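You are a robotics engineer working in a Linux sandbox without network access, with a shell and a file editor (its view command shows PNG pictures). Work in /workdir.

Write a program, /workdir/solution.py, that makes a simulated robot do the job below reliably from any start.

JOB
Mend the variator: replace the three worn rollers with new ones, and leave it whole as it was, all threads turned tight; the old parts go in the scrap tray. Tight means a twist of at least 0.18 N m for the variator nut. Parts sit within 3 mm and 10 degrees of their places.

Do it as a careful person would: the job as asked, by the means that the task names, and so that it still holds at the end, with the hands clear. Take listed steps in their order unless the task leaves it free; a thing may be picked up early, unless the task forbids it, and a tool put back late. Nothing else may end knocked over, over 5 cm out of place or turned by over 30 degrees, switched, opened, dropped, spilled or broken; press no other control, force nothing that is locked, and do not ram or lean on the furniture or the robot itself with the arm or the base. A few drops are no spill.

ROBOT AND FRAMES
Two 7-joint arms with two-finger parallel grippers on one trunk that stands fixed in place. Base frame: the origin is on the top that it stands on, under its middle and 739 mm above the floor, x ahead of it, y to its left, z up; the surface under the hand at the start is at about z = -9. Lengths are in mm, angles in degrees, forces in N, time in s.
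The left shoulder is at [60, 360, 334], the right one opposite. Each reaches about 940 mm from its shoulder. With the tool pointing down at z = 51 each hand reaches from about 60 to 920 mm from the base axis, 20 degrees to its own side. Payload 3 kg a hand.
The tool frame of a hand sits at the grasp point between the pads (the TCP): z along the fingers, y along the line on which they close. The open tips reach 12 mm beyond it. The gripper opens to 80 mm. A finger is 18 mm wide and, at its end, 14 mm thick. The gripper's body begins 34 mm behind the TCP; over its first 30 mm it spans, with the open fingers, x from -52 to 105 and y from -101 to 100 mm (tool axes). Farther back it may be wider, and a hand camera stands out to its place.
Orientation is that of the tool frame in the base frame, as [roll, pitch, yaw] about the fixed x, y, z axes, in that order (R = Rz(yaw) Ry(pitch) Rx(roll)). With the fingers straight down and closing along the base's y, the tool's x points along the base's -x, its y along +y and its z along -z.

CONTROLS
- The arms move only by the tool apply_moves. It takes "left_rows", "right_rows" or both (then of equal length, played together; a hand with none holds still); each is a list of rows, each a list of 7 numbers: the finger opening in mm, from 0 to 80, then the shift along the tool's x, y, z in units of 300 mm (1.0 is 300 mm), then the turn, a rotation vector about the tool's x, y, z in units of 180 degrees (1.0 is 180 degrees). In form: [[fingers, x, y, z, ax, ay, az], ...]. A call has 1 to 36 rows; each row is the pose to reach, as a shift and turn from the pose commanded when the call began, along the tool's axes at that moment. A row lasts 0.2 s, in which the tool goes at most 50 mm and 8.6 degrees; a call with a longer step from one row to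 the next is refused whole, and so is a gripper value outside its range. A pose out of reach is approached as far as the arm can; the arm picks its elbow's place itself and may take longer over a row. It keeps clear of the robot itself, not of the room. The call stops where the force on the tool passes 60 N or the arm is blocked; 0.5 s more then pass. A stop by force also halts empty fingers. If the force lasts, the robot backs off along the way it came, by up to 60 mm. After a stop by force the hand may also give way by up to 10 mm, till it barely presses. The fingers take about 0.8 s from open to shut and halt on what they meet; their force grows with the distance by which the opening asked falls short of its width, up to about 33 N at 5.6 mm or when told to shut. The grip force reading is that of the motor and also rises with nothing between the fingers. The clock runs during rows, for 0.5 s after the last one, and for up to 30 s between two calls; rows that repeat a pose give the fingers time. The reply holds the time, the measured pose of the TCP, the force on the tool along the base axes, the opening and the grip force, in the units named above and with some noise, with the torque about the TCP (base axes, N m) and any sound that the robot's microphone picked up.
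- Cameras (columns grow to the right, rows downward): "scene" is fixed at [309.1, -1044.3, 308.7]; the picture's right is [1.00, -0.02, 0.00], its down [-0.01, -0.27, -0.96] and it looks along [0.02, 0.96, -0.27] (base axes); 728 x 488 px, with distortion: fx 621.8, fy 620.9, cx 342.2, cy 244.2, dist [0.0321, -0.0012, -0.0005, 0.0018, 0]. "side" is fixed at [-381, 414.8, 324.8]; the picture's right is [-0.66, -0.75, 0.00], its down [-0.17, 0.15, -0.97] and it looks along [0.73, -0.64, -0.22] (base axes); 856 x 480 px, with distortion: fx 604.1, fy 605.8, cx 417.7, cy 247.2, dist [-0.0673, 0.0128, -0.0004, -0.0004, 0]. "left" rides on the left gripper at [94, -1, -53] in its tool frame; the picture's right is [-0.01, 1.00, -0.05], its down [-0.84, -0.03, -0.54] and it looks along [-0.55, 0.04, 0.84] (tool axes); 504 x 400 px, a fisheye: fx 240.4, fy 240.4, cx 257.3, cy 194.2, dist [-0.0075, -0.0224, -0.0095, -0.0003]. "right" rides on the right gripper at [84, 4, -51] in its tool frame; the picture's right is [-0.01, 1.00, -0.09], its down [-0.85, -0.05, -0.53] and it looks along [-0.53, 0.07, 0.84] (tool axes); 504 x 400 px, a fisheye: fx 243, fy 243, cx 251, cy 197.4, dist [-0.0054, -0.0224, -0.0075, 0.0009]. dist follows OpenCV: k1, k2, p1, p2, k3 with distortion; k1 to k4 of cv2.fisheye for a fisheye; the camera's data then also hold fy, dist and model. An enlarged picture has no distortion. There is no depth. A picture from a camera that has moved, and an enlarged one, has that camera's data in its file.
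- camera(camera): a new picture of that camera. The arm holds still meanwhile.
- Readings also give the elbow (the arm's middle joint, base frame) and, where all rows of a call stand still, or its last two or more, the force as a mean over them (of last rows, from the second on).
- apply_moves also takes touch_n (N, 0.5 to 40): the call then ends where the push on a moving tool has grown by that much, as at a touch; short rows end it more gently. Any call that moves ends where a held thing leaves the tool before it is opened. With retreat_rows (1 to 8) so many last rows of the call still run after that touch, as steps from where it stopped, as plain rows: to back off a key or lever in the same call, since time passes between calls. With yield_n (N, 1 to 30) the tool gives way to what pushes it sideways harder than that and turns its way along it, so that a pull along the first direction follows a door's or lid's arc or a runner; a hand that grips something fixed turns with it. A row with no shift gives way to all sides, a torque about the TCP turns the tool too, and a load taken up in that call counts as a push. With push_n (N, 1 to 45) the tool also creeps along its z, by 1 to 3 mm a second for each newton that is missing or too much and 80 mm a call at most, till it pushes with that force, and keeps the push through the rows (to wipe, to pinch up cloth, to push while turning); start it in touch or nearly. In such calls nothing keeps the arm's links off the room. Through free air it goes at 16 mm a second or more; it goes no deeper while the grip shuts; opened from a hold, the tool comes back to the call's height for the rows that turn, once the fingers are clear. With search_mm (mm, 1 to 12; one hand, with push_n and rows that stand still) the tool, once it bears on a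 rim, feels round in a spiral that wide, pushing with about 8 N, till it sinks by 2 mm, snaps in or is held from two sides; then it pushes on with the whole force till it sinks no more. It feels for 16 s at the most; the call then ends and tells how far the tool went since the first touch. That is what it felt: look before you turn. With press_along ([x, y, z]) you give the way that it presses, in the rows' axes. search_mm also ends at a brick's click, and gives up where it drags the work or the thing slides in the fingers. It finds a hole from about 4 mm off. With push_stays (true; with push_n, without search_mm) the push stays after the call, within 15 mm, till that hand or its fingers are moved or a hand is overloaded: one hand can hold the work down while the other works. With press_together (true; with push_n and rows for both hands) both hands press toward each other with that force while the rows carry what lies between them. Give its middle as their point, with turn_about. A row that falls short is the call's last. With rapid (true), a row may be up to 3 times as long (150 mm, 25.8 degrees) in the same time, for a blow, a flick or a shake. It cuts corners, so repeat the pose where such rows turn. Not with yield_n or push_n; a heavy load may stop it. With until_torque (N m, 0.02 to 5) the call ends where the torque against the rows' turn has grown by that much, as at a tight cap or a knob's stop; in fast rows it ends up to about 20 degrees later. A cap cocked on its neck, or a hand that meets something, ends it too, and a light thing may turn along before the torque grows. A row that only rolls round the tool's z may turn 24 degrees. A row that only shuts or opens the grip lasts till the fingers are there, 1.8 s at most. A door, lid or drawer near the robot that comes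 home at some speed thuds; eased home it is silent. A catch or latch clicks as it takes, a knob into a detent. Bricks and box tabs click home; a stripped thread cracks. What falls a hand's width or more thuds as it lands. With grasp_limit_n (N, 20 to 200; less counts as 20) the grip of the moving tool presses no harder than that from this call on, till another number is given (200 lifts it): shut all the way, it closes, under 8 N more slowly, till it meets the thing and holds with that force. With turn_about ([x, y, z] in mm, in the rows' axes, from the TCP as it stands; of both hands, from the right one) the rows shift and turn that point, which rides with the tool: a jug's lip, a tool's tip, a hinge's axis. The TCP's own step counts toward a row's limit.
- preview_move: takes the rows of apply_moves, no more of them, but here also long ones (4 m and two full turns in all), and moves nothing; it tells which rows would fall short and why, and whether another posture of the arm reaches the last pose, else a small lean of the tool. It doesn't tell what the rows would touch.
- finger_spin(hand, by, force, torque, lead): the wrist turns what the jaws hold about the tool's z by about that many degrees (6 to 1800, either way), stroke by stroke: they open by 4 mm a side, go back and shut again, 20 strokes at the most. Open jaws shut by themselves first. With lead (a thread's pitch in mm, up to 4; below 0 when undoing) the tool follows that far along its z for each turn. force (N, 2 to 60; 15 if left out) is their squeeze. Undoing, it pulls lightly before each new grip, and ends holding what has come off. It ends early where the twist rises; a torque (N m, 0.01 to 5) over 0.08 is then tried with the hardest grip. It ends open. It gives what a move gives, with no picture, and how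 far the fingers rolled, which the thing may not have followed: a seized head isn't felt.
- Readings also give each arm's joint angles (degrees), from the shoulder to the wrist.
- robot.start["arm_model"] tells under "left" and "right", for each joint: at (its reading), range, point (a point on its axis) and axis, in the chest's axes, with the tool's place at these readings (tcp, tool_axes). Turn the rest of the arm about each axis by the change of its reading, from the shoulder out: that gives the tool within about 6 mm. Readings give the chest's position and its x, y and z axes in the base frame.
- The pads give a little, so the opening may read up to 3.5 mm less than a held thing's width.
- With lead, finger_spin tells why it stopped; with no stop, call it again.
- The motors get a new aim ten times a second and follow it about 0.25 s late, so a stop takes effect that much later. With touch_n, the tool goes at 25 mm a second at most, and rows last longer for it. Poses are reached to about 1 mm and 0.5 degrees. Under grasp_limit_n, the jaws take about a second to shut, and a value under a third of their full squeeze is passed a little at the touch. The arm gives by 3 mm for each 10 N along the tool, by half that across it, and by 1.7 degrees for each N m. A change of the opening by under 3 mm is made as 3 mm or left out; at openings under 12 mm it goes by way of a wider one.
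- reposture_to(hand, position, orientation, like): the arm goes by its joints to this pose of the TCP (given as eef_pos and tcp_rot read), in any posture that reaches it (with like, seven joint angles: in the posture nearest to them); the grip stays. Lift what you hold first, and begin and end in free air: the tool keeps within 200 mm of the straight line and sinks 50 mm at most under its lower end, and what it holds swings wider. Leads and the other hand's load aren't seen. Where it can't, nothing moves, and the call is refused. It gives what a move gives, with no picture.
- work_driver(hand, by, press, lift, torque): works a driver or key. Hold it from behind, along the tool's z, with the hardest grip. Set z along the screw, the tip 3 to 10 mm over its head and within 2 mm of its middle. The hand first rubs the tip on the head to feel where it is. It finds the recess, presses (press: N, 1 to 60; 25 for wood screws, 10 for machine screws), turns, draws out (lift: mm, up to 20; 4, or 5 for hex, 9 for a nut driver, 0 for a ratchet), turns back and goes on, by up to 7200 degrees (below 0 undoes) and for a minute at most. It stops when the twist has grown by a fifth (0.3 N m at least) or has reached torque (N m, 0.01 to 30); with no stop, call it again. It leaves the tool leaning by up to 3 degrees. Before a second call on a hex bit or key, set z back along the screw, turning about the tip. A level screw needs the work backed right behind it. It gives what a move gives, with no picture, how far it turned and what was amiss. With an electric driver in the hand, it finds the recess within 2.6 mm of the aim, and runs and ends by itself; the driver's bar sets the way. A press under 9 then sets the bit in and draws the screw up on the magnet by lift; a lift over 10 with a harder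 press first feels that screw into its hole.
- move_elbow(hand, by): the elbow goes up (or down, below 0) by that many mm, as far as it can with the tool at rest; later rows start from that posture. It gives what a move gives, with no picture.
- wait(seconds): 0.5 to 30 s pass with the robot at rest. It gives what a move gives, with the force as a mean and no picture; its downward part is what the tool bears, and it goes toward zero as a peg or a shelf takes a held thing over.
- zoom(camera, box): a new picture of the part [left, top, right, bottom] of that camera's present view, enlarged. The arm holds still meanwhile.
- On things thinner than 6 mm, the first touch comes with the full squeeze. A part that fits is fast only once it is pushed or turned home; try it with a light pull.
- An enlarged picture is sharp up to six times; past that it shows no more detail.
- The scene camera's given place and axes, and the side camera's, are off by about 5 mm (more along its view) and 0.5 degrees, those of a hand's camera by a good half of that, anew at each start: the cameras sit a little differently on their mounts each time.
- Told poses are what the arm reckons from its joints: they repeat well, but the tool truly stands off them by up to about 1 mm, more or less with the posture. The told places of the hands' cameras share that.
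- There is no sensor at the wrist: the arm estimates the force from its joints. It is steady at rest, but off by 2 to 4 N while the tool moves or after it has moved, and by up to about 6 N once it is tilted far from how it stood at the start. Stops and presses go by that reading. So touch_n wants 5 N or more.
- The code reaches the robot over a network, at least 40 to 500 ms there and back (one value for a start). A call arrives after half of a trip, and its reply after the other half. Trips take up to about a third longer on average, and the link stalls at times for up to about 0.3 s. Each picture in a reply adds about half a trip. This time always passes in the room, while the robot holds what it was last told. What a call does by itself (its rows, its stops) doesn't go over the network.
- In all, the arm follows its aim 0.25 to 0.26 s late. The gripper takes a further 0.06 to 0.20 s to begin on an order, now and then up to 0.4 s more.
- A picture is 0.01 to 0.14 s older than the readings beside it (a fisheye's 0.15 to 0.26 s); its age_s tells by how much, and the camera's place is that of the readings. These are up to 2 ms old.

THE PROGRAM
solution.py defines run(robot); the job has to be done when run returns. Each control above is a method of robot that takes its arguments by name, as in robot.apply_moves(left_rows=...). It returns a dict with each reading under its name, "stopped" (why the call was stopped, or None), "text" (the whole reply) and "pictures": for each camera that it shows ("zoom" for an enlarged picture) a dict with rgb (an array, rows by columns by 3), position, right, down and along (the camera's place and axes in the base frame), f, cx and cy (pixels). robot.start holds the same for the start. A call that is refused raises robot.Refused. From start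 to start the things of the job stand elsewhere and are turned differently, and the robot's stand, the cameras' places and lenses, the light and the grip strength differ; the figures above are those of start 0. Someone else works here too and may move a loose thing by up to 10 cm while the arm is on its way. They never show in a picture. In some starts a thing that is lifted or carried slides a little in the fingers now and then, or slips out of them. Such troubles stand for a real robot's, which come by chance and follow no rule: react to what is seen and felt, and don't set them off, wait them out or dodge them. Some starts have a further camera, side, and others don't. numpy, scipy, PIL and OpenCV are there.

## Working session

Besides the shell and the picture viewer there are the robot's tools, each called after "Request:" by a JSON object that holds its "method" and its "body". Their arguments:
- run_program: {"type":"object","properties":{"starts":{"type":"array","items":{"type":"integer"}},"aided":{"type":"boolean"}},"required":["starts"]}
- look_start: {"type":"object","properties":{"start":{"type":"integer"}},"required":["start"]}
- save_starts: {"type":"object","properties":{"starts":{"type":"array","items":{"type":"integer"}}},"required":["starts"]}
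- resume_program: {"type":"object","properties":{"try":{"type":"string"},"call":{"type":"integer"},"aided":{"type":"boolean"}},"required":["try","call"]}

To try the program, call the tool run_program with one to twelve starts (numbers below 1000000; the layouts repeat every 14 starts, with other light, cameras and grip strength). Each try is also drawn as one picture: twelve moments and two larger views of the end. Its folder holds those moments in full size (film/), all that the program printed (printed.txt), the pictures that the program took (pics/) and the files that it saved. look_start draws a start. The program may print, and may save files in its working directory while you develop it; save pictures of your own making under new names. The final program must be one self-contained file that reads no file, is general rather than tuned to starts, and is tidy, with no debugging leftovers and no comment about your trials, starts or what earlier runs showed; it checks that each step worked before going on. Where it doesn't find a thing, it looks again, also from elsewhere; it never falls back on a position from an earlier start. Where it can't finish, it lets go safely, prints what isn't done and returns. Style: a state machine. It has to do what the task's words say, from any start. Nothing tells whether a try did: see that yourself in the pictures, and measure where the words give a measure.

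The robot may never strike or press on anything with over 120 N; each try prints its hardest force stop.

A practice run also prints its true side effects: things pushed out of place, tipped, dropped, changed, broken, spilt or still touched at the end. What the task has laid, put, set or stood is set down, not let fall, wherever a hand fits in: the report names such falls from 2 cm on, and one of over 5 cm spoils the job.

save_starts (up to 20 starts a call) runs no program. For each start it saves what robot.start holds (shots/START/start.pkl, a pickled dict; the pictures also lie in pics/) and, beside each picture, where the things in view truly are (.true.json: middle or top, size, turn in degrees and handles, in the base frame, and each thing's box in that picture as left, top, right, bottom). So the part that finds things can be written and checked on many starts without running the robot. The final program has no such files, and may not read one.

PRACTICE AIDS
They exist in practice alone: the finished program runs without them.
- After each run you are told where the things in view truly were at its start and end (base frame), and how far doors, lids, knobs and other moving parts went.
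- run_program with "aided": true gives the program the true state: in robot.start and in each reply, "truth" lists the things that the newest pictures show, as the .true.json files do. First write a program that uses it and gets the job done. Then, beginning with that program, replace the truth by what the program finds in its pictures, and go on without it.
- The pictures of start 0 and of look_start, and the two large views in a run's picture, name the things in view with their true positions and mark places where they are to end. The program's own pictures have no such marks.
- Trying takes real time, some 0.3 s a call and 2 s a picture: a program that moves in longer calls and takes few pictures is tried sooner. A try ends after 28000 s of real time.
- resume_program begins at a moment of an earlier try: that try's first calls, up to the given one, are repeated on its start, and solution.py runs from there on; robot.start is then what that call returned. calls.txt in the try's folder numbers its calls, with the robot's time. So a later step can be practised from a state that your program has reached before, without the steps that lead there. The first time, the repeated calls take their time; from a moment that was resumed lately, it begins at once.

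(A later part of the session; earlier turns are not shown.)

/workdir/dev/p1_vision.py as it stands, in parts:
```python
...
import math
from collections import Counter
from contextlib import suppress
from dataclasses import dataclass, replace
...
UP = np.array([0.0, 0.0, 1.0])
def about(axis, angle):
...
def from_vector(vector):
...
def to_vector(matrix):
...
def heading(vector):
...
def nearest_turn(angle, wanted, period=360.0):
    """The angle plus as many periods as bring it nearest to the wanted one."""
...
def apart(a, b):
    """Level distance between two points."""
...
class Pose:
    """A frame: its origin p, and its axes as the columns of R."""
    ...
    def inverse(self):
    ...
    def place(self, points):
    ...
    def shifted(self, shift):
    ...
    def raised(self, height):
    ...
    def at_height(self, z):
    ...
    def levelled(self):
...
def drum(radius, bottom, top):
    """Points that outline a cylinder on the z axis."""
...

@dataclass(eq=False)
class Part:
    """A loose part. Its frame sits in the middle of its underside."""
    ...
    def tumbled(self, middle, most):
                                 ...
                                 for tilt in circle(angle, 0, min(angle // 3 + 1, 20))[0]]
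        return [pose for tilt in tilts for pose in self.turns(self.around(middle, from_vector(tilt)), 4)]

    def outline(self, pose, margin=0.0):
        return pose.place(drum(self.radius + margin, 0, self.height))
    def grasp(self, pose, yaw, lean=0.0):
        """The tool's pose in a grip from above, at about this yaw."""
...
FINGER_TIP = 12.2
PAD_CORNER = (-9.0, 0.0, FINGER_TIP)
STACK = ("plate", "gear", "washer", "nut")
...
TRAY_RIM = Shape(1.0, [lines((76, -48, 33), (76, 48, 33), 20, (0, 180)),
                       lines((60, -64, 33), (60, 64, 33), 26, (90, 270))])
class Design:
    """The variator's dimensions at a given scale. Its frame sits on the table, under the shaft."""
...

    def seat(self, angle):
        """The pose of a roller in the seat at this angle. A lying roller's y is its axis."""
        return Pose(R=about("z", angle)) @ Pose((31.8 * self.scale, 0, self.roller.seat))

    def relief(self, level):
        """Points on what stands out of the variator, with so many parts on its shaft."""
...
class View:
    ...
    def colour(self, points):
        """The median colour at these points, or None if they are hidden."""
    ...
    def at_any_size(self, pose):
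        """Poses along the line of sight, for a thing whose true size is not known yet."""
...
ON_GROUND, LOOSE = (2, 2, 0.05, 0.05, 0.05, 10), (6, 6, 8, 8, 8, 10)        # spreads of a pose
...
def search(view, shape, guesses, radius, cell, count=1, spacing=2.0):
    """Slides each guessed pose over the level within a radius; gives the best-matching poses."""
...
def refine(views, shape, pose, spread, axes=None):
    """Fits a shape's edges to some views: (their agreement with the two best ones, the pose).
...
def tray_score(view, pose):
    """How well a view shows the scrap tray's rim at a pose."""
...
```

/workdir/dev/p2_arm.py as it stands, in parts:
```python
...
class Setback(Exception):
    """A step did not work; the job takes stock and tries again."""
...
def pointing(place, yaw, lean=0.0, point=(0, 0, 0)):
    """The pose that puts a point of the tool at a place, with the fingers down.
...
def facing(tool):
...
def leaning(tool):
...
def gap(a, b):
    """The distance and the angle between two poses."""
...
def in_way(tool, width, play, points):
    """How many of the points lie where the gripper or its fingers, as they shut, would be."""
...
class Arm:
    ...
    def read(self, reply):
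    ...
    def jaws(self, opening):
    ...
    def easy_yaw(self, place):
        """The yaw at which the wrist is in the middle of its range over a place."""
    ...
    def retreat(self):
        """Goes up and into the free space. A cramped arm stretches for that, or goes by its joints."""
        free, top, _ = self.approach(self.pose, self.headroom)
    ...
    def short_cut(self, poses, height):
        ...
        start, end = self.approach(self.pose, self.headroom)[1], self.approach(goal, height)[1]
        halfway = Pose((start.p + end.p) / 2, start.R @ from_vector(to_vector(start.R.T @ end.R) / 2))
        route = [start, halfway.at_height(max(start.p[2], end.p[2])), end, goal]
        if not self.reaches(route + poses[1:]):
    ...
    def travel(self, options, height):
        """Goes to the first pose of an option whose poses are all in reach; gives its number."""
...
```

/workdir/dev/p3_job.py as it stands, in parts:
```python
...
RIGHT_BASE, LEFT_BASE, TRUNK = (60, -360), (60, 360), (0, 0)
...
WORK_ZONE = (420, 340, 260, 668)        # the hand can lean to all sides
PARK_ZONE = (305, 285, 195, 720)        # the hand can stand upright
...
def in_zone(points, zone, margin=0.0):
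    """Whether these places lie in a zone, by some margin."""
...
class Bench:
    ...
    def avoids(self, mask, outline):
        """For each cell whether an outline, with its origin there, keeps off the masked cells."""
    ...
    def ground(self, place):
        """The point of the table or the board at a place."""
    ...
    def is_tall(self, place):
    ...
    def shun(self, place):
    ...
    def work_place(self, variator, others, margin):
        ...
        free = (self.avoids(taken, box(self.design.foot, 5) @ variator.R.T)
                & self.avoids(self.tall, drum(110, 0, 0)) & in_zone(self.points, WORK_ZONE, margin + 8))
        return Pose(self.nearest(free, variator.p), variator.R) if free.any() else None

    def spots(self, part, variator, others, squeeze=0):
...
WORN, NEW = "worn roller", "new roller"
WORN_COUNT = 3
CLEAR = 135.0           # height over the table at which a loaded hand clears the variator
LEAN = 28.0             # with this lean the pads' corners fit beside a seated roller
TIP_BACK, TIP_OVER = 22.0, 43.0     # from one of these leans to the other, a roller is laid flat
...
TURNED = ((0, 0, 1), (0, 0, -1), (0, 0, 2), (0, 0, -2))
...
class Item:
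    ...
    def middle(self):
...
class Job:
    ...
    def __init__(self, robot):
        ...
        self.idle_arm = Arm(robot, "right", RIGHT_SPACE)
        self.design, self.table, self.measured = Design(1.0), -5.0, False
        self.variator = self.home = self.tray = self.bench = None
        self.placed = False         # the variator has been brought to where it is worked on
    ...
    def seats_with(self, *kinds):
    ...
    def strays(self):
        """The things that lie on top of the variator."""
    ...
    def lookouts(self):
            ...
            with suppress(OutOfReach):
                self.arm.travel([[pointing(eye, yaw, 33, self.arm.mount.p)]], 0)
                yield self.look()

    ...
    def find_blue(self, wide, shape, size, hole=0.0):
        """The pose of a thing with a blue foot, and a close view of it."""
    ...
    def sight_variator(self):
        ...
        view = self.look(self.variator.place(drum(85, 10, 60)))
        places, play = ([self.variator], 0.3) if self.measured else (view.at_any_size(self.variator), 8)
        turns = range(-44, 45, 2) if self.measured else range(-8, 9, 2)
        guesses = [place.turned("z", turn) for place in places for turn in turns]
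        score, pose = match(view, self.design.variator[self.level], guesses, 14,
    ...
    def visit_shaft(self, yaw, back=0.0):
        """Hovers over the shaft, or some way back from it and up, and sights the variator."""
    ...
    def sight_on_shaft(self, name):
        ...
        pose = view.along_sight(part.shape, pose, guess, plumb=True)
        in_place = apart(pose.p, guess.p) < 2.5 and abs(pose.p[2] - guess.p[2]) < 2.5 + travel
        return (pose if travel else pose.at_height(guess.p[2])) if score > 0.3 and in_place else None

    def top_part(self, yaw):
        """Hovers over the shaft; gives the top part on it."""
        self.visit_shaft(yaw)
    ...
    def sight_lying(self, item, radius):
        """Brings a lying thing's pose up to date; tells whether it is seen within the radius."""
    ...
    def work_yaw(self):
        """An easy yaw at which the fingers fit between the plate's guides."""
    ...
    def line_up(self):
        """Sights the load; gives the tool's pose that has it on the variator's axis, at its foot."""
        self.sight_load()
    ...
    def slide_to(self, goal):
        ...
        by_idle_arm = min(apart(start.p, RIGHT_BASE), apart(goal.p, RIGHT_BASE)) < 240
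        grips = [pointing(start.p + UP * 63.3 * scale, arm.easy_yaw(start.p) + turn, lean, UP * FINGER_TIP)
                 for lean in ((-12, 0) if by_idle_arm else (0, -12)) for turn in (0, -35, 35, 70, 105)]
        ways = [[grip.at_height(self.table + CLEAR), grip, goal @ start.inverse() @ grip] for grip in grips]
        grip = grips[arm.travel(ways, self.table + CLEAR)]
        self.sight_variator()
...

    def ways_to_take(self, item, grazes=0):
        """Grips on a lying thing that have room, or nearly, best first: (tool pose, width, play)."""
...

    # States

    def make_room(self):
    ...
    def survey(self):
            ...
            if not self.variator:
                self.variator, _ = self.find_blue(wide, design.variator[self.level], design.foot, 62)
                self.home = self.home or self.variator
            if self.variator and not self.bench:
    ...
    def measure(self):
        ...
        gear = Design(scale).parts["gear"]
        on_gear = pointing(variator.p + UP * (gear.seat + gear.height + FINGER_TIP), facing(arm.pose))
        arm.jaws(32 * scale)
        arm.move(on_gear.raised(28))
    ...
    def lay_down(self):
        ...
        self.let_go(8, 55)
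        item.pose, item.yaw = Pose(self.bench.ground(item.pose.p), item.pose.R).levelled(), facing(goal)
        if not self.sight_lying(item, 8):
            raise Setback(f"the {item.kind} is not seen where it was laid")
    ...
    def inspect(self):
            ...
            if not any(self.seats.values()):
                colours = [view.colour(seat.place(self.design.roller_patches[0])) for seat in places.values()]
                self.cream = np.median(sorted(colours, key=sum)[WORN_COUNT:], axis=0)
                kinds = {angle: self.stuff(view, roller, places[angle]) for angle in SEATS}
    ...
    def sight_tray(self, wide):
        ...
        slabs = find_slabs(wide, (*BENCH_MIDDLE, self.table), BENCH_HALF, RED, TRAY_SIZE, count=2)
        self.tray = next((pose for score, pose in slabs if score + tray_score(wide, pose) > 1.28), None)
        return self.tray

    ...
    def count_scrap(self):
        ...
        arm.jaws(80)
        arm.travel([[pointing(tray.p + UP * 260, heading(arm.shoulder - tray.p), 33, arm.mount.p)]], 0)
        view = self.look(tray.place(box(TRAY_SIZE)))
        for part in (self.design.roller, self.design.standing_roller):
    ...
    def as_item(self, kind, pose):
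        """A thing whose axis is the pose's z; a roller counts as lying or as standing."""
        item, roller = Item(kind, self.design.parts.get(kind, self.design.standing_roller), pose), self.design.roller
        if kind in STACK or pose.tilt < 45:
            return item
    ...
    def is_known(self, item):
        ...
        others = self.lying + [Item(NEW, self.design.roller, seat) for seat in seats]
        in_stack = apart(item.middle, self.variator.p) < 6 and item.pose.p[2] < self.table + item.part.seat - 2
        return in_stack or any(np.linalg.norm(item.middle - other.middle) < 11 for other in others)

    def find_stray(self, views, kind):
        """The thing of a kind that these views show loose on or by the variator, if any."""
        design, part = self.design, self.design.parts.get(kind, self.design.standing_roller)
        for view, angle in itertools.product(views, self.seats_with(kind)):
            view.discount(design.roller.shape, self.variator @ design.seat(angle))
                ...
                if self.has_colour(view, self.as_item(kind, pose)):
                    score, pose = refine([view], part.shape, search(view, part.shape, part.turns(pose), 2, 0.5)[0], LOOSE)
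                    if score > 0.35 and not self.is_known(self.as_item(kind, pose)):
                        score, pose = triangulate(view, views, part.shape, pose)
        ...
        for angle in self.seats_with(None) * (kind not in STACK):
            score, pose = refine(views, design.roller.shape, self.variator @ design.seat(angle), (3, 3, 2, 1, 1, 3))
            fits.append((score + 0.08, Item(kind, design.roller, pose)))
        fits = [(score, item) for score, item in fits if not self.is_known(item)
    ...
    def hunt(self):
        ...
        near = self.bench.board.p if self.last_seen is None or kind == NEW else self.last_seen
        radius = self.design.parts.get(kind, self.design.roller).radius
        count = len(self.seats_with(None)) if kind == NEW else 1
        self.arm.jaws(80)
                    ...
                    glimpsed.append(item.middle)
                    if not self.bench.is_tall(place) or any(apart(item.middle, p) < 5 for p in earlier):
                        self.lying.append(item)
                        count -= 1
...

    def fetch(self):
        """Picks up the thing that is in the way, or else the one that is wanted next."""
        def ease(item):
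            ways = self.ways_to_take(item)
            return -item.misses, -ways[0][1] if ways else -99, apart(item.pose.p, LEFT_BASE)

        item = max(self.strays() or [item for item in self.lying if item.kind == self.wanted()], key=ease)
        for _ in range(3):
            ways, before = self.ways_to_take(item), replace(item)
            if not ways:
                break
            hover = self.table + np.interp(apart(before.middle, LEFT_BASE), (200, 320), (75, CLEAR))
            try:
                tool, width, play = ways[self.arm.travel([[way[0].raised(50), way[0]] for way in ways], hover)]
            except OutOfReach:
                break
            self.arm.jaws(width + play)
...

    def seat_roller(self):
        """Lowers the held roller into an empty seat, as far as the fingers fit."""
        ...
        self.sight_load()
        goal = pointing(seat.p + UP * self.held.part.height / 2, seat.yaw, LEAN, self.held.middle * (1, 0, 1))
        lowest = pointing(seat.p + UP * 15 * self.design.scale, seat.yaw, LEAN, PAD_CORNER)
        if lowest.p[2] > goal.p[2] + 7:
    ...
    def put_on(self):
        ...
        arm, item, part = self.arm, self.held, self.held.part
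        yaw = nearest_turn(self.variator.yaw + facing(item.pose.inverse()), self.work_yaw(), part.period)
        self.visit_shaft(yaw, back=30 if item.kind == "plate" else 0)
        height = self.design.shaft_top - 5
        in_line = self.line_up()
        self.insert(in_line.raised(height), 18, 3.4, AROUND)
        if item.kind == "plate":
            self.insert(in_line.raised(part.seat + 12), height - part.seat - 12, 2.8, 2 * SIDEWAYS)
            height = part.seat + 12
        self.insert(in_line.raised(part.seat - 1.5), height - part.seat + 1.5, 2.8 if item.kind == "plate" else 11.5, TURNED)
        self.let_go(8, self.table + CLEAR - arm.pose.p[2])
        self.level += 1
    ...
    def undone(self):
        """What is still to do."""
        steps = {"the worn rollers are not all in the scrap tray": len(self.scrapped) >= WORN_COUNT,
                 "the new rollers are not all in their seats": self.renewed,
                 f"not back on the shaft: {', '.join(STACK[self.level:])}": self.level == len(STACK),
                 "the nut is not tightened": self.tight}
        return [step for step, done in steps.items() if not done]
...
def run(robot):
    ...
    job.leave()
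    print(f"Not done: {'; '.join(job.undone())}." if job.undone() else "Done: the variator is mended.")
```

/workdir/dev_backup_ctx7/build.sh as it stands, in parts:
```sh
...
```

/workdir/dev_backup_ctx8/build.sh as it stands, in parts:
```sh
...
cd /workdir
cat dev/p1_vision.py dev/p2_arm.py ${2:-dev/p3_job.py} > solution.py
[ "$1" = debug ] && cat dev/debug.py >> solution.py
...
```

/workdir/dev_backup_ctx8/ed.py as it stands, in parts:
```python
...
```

```bash
cd /workdir && python3 - <<'E'
import sys; sys.path.insert(0,'dev')
from ed import edit
edit('p1_vision',
'''        return [pose for tilt in tilts for pose in self.turns(self.around(middle, from_vector(tilt)), 4)]
''','''        return [pose for tilt in tilts
                for pose in self.turns(self.around(middle, from_vector(tilt)), 4)]
''',
'''    def seat(self, angle):
''','''    def upright(self, kind):
        """The part of a kind, as it stands with its axis upright."""
        return self.parts.get(kind, self.standing_roller)

    def seat(self, angle):
''')
edit('p2_arm',
'''"""Goes up and into the free space. A cramped arm stretches for that, or goes by its joints."""''',
'''"""Goes up into the free space. A cramped arm stretches for that, or goes by its joints."""''',
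'''        halfway = Pose((start.p + end.p) / 2, start.R @ from_vector(to_vector(start.R.T @ end.R) / 2))
''','''        half_turn = from_vector(to_vector(start.R.T @ end.R) / 2)
        halfway = Pose((start.p + end.p) / 2, start.R @ half_turn)
''')
s=open('dev/p3_job.py').read()
a=s.index('    def ways_to_take('); b=s.index('    # States\n')
s=s[:a]+'''    def grips_on(self, item):
        """All grips on a lying thing, the handiest first."""
        design, part, outward = self.design, item.part, heading(item.pose.p - self.arm.shoulder)
        usual = outward - 30 if item.yaw is None else item.yaw
        leans = (-TIP_BACK,) if item.kind == NEW and part is design.standing_roller else ()
        rated = [(100 + abs(turn) + 200 * rank,
                  Grip(part.grasp(item.pose, usual + turn, lean), part.width, 8))
                 for rank, lean in enumerate((*leans, 0, 25, 38)) for turn in range(-180, 180, 5)]
        if part is design.roller:
            yaw = nearest_turn(item.pose.yaw, outward, 180)
            for turn, lean in itertools.product((0, 180), (LEAN, 38, 10)):
                tool = pointing(item.middle + UP * 1.3, yaw + turn, lean, PAD_CORNER)
                rated.append((turn / 2 + abs(lean - LEAN), Grip(tool, design.roller_length, 5)))
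        tall = self.bench.points[::4, ::4][self.bench.tall[::4, ::4]] + UP * 80

        def cost(rating, grip):
            wrist = grip.tool.place(-200 * UP)
            as_laid = item.yaw is not None and gap(grip.tool, pointing(wrist, item.yaw))[1] < 4
            if not as_laid:
                rating += 500 * (not in_zone(wrist, PARK_ZONE, -10))
                rating += 10 * in_way(grip.tool, 0, 0, tall)
            skew = abs(grip.tool.R[:, 1] @ item.pose.R[:, 2])
            return skew > 0.3, grip.width == part.width, rating + 1500 * skew

        return [grip for _, grip in sorted(rated, key=lambda pair: cost(*pair))]

    def obstacles(self, item):
        """Points on what may be in the way of the fingers, as they take a lying thing."""
        design, roller = self.design, self.design.roller.shape
        seats = [self.variator @ design.seat(angle) for angle in self.seats_with(WORN, NEW)]
        return np.vstack([self.variator.place(design.relief(self.level)),
                          self.bench.board.place(design.board_edges.points),
                          *([self.tray.place(TRAY_RIM.points)] if self.tray else []),
                          *((seat @ roller.lie).place(roller.points) for seat in seats),
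                          *(other.outline() for other in self.lying if other is not item)])

    def ways_to_take(self, item, grazes=0):
        """A few unlike grips on a lying thing that have room, or nearly; untried ones first."""
        around, spare, ways = self.obstacles(item), item.part.spare, []
        for tool, width, play in self.grips_on(item):
            unlike = 40 if width == item.part.width else 5
            if len(ways) == 5 or any(gap(tool, way.tool)[1] < unlike for way in ways):
                continue
            asides = (0, 2.5) if abs(leaning(tool)) > 5 else (0, -5, 5)
            for rise, aside in itertools.product((0, spare / 2, spare), asides):
                moved = tool.shifted(about("z", facing(tool)) @ (aside, 0, rise))
                if all(in_way(moved.raised(z), width, play, around) <= grazes for z in (0, 12, 24)):
                    ways.append(Grip(moved, width, play))
                    break
        if not ways:
            return self.ways_to_take(item, grazes + 3) if grazes < 9 else []
        first = item.misses % len(ways)
        return ways[first:] + ways[:first]

    def pick_up(self, item):
        """Hovers over a lying thing, sights it and takes it; tells whether it was to be had."""
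        for _ in range(3):
            ways, before = self.ways_to_take(item), replace(item)
            if not ways:
                return False
            hover = self.table + np.interp(apart(item.middle, LEFT_BASE), (200, 320), (75, CLEAR))
            options = [[way.tool.raised(50), way.tool] for way in ways]
            try:
                tool, width, play = ways[self.arm.travel(options, hover)]
            except OutOfReach:
                return False
            self.arm.jaws(width + play)
            if not self.sight_lying(item, 12):
                return False
            turn = nearest_turn(item.pose.yaw - before.pose.yaw, 0, item.part.period)
            if (np.linalg.norm(item.middle - before.middle) < 6 and abs(turn) < 12
                    and item.pose.R[:, 2] @ before.pose.R[:, 2] > 0.99):
                item.misses += 1
                tool = Pose(item.middle, about("z", turn)) @ tool.shifted(-before.middle)
                self.grasp(item, tool, width, play, 22)
                self.lying.remove(item)
                if item.kind in STACK and abs(leaning(tool)) > 5:
                    self.bench.shun(item.middle)
                self.lift(item, 30, self.way_out(item))
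                return True
        return False

    def way_out(self, item):
        """The shift that frees a thing from under the variator's overhanging parts."""
        outward = (item.middle - self.variator.p) * (1, 1, 0)
        over = [radius for radius, bottom, _ in self.design.variator[self.level].solids
                if self.table + bottom > item.middle[2]]
        lack = max(over, default=-math.inf) + item.part.radius + 3 - np.linalg.norm(outward)
        return outward / np.linalg.norm(outward) * lack + UP * 2 if lack > 0 else np.zeros(3)

'''+s[b:]
a=s.index('    def fetch(self)'); b=s.index('    def seat_roller(self)')
s=s[:a]+'''    def fetch(self):
        """Picks up the thing that is in the way, or else the one that is wanted next."""
        def ease(item):
            ways = self.ways_to_take(item)
            return -item.misses, -ways[0].width if ways else -99, apart(item.pose.p, LEFT_BASE)

        wanted = [item for item in self.lying if item.kind == self.wanted()]
        item = max(self.strays() or wanted, key=ease)
        if not self.pick_up(item):
            self.lying.remove(item)
            self.mirages.append(item.middle)
            self.last_seen = item.middle
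            self.astray = item.kind if apart(item.middle, self.variator.p) < 110 else None
            raise Setback(f"the {item.kind} is not to be had where it was seen")

'''+s[b:]
open('dev/p3_job.py','w').write(s)
edit('p1_vision','from collections import Counter\n','from collections import Counter, namedtuple\n')
edit('p3_job',
'''@dataclass(eq=False)
class Item:''','''Grip = namedtuple("Grip", "tool width play")     # the fingers open by the play more than the width


@dataclass(eq=False)
class Item:''',
'''                & self.avoids(self.tall, drum(110, 0, 0)) & in_zone(self.points, WORK_ZONE, margin + 8))
''','''                & self.avoids(self.tall, drum(110, 0, 0))
                & in_zone(self.points, WORK_ZONE, margin + 8))
''',
'''        places, play = ([self.variator], 0.3) if self.measured else (view.at_any_size(self.variator), 8)
        turns = range(-44, 45, 2) if self.measured else range(-8, 9, 2)
''','''        if self.measured:
            places, play, turns = [self.variator], 0.3, range(-44, 45, 2)
        else:
            places, play, turns = view.at_any_size(self.variator), 8, range(-8, 9, 2)
''',
'''        in_place = apart(pose.p, guess.p) < 2.5 and abs(pose.p[2] - guess.p[2]) < 2.5 + travel
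        return (pose if travel else pose.at_height(guess.p[2])) if score > 0.3 and in_place else None
''','''        in_place = apart(pose.p, guess.p) < 2.5 and abs(pose.p[2] - guess.p[2]) < 2.5 + travel
        if score > 0.3 and in_place:
            return pose if travel else pose.at_height(guess.p[2])
        return None
''',
'''"""Sights the load; gives the tool's pose that has it on the variator's axis, at its foot."""''',
'''"""Sights the load; gives the tool's pose that has it on the shaft's axis, at its foot."""''',
'''        grips = [pointing(start.p + UP * 63.3 * scale, arm.easy_yaw(start.p) + turn, lean, UP * FINGER_TIP)
                 for lean in ((-12, 0) if by_idle_arm else (0, -12)) for turn in (0, -35, 35, 70, 105)]
        ways = [[grip.at_height(self.table + CLEAR), grip, goal @ start.inverse() @ grip] for grip in grips]
''','''        hub, leans = start.p + UP * 63.3 * scale, (-12, 0) if by_idle_arm else (0, -12)
        grips = [pointing(hub, arm.easy_yaw(hub) + turn, lean, UP * FINGER_TIP)
                 for lean in leans for turn in (0, -35, 35, 70, 105)]
        ways = [[grip.at_height(self.table + CLEAR), grip, goal @ start.inverse() @ grip]
                for grip in grips]
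''',
'''                self.variator, _ = self.find_blue(wide, design.variator[self.level], design.foot, 62)
''','''                shape = design.variator[self.level]
                self.variator, _ = self.find_blue(wide, shape, design.foot, hole=62)
''',
'''        on_gear = pointing(variator.p + UP * (gear.seat + gear.height + FINGER_TIP), facing(arm.pose))
''','''        gear_top = variator.p + UP * (gear.seat + gear.height)
        on_gear = pointing(gear_top, facing(arm.pose), 0, UP * FINGER_TIP)
''',
'''        item.pose, item.yaw = Pose(self.bench.ground(item.pose.p), item.pose.R).levelled(), facing(goal)
''','''        item.pose = Pose(self.bench.ground(item.pose.p), item.pose.R).levelled()
        item.yaw = facing(goal)
''',
'''                colours = [view.colour(seat.place(self.design.roller_patches[0])) for seat in places.values()]
''','''                patch = self.design.roller_patches[0]
                colours = [view.colour(seat.place(patch)) for seat in places.values()]
                if any(colour is None for colour in colours):
                    continue
''',
'''        self.tray = next((pose for score, pose in slabs if score + tray_score(wide, pose) > 1.28), None)
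''','''        trays = (pose for score, pose in slabs if score + tray_score(wide, pose) > 1.28)
        self.tray = next(trays, None)
''',
'''        arm.travel([[pointing(tray.p + UP * 260, heading(arm.shoulder - tray.p), 33, arm.mount.p)]], 0)
''','''        arm.travel([[arm.looking_down(tray.p + UP * 260, heading(arm.shoulder - tray.p))]], 0)
''',
'''                self.arm.travel([[pointing(eye, yaw, 33, self.arm.mount.p)]], 0)
''','''                self.arm.travel([[self.arm.looking_down(eye, yaw)]], 0)
''',
'''        item, roller = Item(kind, self.design.parts.get(kind, self.design.standing_roller), pose), self.design.roller
''','''        item, roller = Item(kind, self.design.upright(kind), pose), self.design.roller
''',
'''        in_stack = apart(item.middle, self.variator.p) < 6 and item.pose.p[2] < self.table + item.part.seat - 2
''','''        in_stack = (apart(item.middle, self.variator.p) < 6
                    and item.pose.p[2] < self.table + item.part.seat - 2)
''',
'''        design, part = self.design, self.design.parts.get(kind, self.design.standing_roller)
''','''        design, part = self.design, self.design.upright(kind)
''',
'''                    score, pose = refine([view], part.shape, search(view, part.shape, part.turns(pose), 2, 0.5)[0], LOOSE)
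''','''                    pose = search(view, part.shape, part.turns(pose), 2, 0.5)[0]
                    score, pose = refine([view], part.shape, pose, LOOSE)
''',
'''            score, pose = refine(views, design.roller.shape, self.variator @ design.seat(angle), (3, 3, 2, 1, 1, 3))
''','''            seat = self.variator @ design.seat(angle)
            score, pose = refine(views, design.roller.shape, seat, (3, 3, 2, 1, 1, 3))
''',
'''        radius = self.design.parts.get(kind, self.design.roller).radius
''','''        radius = self.design.parts.get(kind, self.design.roller).radius
''',
'''                    if not self.bench.is_tall(place) or any(apart(item.middle, p) < 5 for p in earlier):
''','''                    seen_twice = any(apart(item.middle, other) < 5 for other in earlier)
                    if seen_twice or not self.bench.is_tall(place):
''',
'''        goal = pointing(seat.p + UP * self.held.part.height / 2, seat.yaw, LEAN, self.held.middle * (1, 0, 1))
''','''        middle = seat.p + UP * self.held.part.height / 2
        goal = pointing(middle, seat.yaw, LEAN, self.held.middle * (1, 0, 1))
''',
'''        yaw = nearest_turn(self.variator.yaw + facing(item.pose.inverse()), self.work_yaw(), part.period)
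        self.visit_shaft(yaw, back=30 if item.kind == "plate" else 0)
        height = self.design.shaft_top - 5
''','''        yaw = nearest_turn(self.variator.yaw + facing(item.pose.inverse()),
                           self.work_yaw(), part.period)
        self.visit_shaft(yaw, back=30 if item.kind == "plate" else 0)
        height, slack = self.design.shaft_top - 5, 11.5
''',
'''            height = part.seat + 12
        self.insert(in_line.raised(part.seat - 1.5), height - part.seat + 1.5, 2.8 if item.kind == "plate" else 11.5, TURNED)
''','''            height, slack = part.seat + 12, 2.8
        self.insert(in_line.raised(part.seat - 1.5), height - part.seat + 1.5, slack, TURNED)
''',
'''        steps = {"the worn rollers are not all in the scrap tray": len(self.scrapped) >= WORN_COUNT,
                 "the new rollers are not all in their seats": self.renewed,
                 f"not back on the shaft: {', '.join(STACK[self.level:])}": self.level == len(STACK),
''','''        off = STACK[self.level:]
        steps = {"the worn rollers are not all in the scrap tray": len(self.scrapped) >= WORN_COUNT,
                 "the new rollers are not all in their seats": self.renewed,
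                 f"not back on the shaft: {', '.join(off)}": not off,
''',
'''    print(f"Not done: {'; '.join(job.undone())}." if job.undone() else "Done: the variator is mended.")
''','''    undone = job.undone()
    print(f"Not done: {'; '.join(undone)}." if undone else "Done: the variator is mended.")
''',
'''        self.design, self.table, self.measured = Design(1.0), -5.0, False
''','''        self.design, self.table = Design(1.0), ROUGH_TABLE      # till both are measured
        self.measured = False
''',
'''WORN_COUNT = 3
''','''WORN_COUNT = 3
ROUGH_TABLE = -5.0      # the table's height, to within a centimetre
''')
E
awk 'length>100{print FILENAME":"FNR": "$0}' dev/p1_vision.py dev/p2_arm.py dev/p3_job.py; python3 /tmp/t1.py | head -7; dev/build.sh; python3 -m pyflakes solution.py 2>&1 | head; dev/build.sh debug; wc -l solution.py; cat dev/resume.py | head -20
```

```text
[259.82 -75.32  -4.76] [298.08 162.7   -4.76] 95.32699728397778 [204.6  213.25   8.55]
nut [247.04  79.12   3.79] -70.0
washer [324.44 102.15   3.79] -25.0
gear [170.25  67.68  -4.76] 20.0
[170.25  67.68   8.31] 19.963758323756394 0.0 (np.float64(37.07774364209358), 8)
[169.58  67.99  10.97] -25.036241676243606 25.0 (np.float64(37.07774364209358), 8)
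[166.42  70.9   12.63] -220.0362416762436 0.0 (np.float64(37.07774364209358), 8)
1951 solution.py
python3.13: No module named pyflakes
2078 solution.py
2078 solution.py
"""resume.py RUN CALL [code] : debug build that starts from the job state saved at or before CALL"""
import sys,pickle,base64,subprocess,zlib
jobs=pickle.load(open(f'/workdir/runs/{sys.argv[1]}/percept.pkl','rb'))['jobs']
n=max(k for k in jobs if k<=int(sys.argv[2]))
subprocess.run(['/workdir/dev/build.sh','debug'])
open('/workdir/solution.py','a').write(f"\n_RESUME = ({n}, {base64.b64encode(zlib.compress(zlib.decompress(jobs[n]),9))!r}, {' '.join(sys.argv[3:])!r})\n")
print('resume at call',n)
```

```bash
cd /workdir && python3 - <<'E'
import sys; sys.path.insert(0,'dev')
from ed import edit
edit('p2_arm',
'''    def look(self, points=None):
''','''    def looking_down(self, eye, yaw):
        """The tool's pose in which the hand's camera looks straight down from a place."""
        return pointing(eye, yaw, 33, self.mount.p)

    def look(self, points=None):
''')
E
dev/build.sh debug; python3 - <<'E'
# crude undefined-name check
import ast,builtins,re
src=open('/workdir/solution.py').read().split('# ============================================================ DEBUG')[0]
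t=ast.parse(src)
defined=set(dir(builtins))
for n in ast.walk(t):
    if isinstance(n,(ast.FunctionDef,ast.ClassDef)): defined.add(n.name)
    if isinstance(n,ast.Name) and isinstance(n.ctx,ast.Store): defined.add(n.id)
    if isinstance(n,ast.arg): defined.add(n.arg)
    if isinstance(n,ast.alias): defined.add((n.asname or n.name).split('.')[0])
    if isinstance(n,ast.ExceptHandler) and n.name: defined.add(n.name)
print('undefined',{n.id for n in ast.walk(t) if isinstance(n,ast.Name)}-defined)
for n in ast.walk(t):
    if isinstance(n,ast.FunctionDef) and len(re.findall(r'\b'+n.name+r'\b',src,re.I))<2: print('unused',n.name)
E
```

```text
2082 solution.py
undefined set()
unused run
unused __matmul__
```

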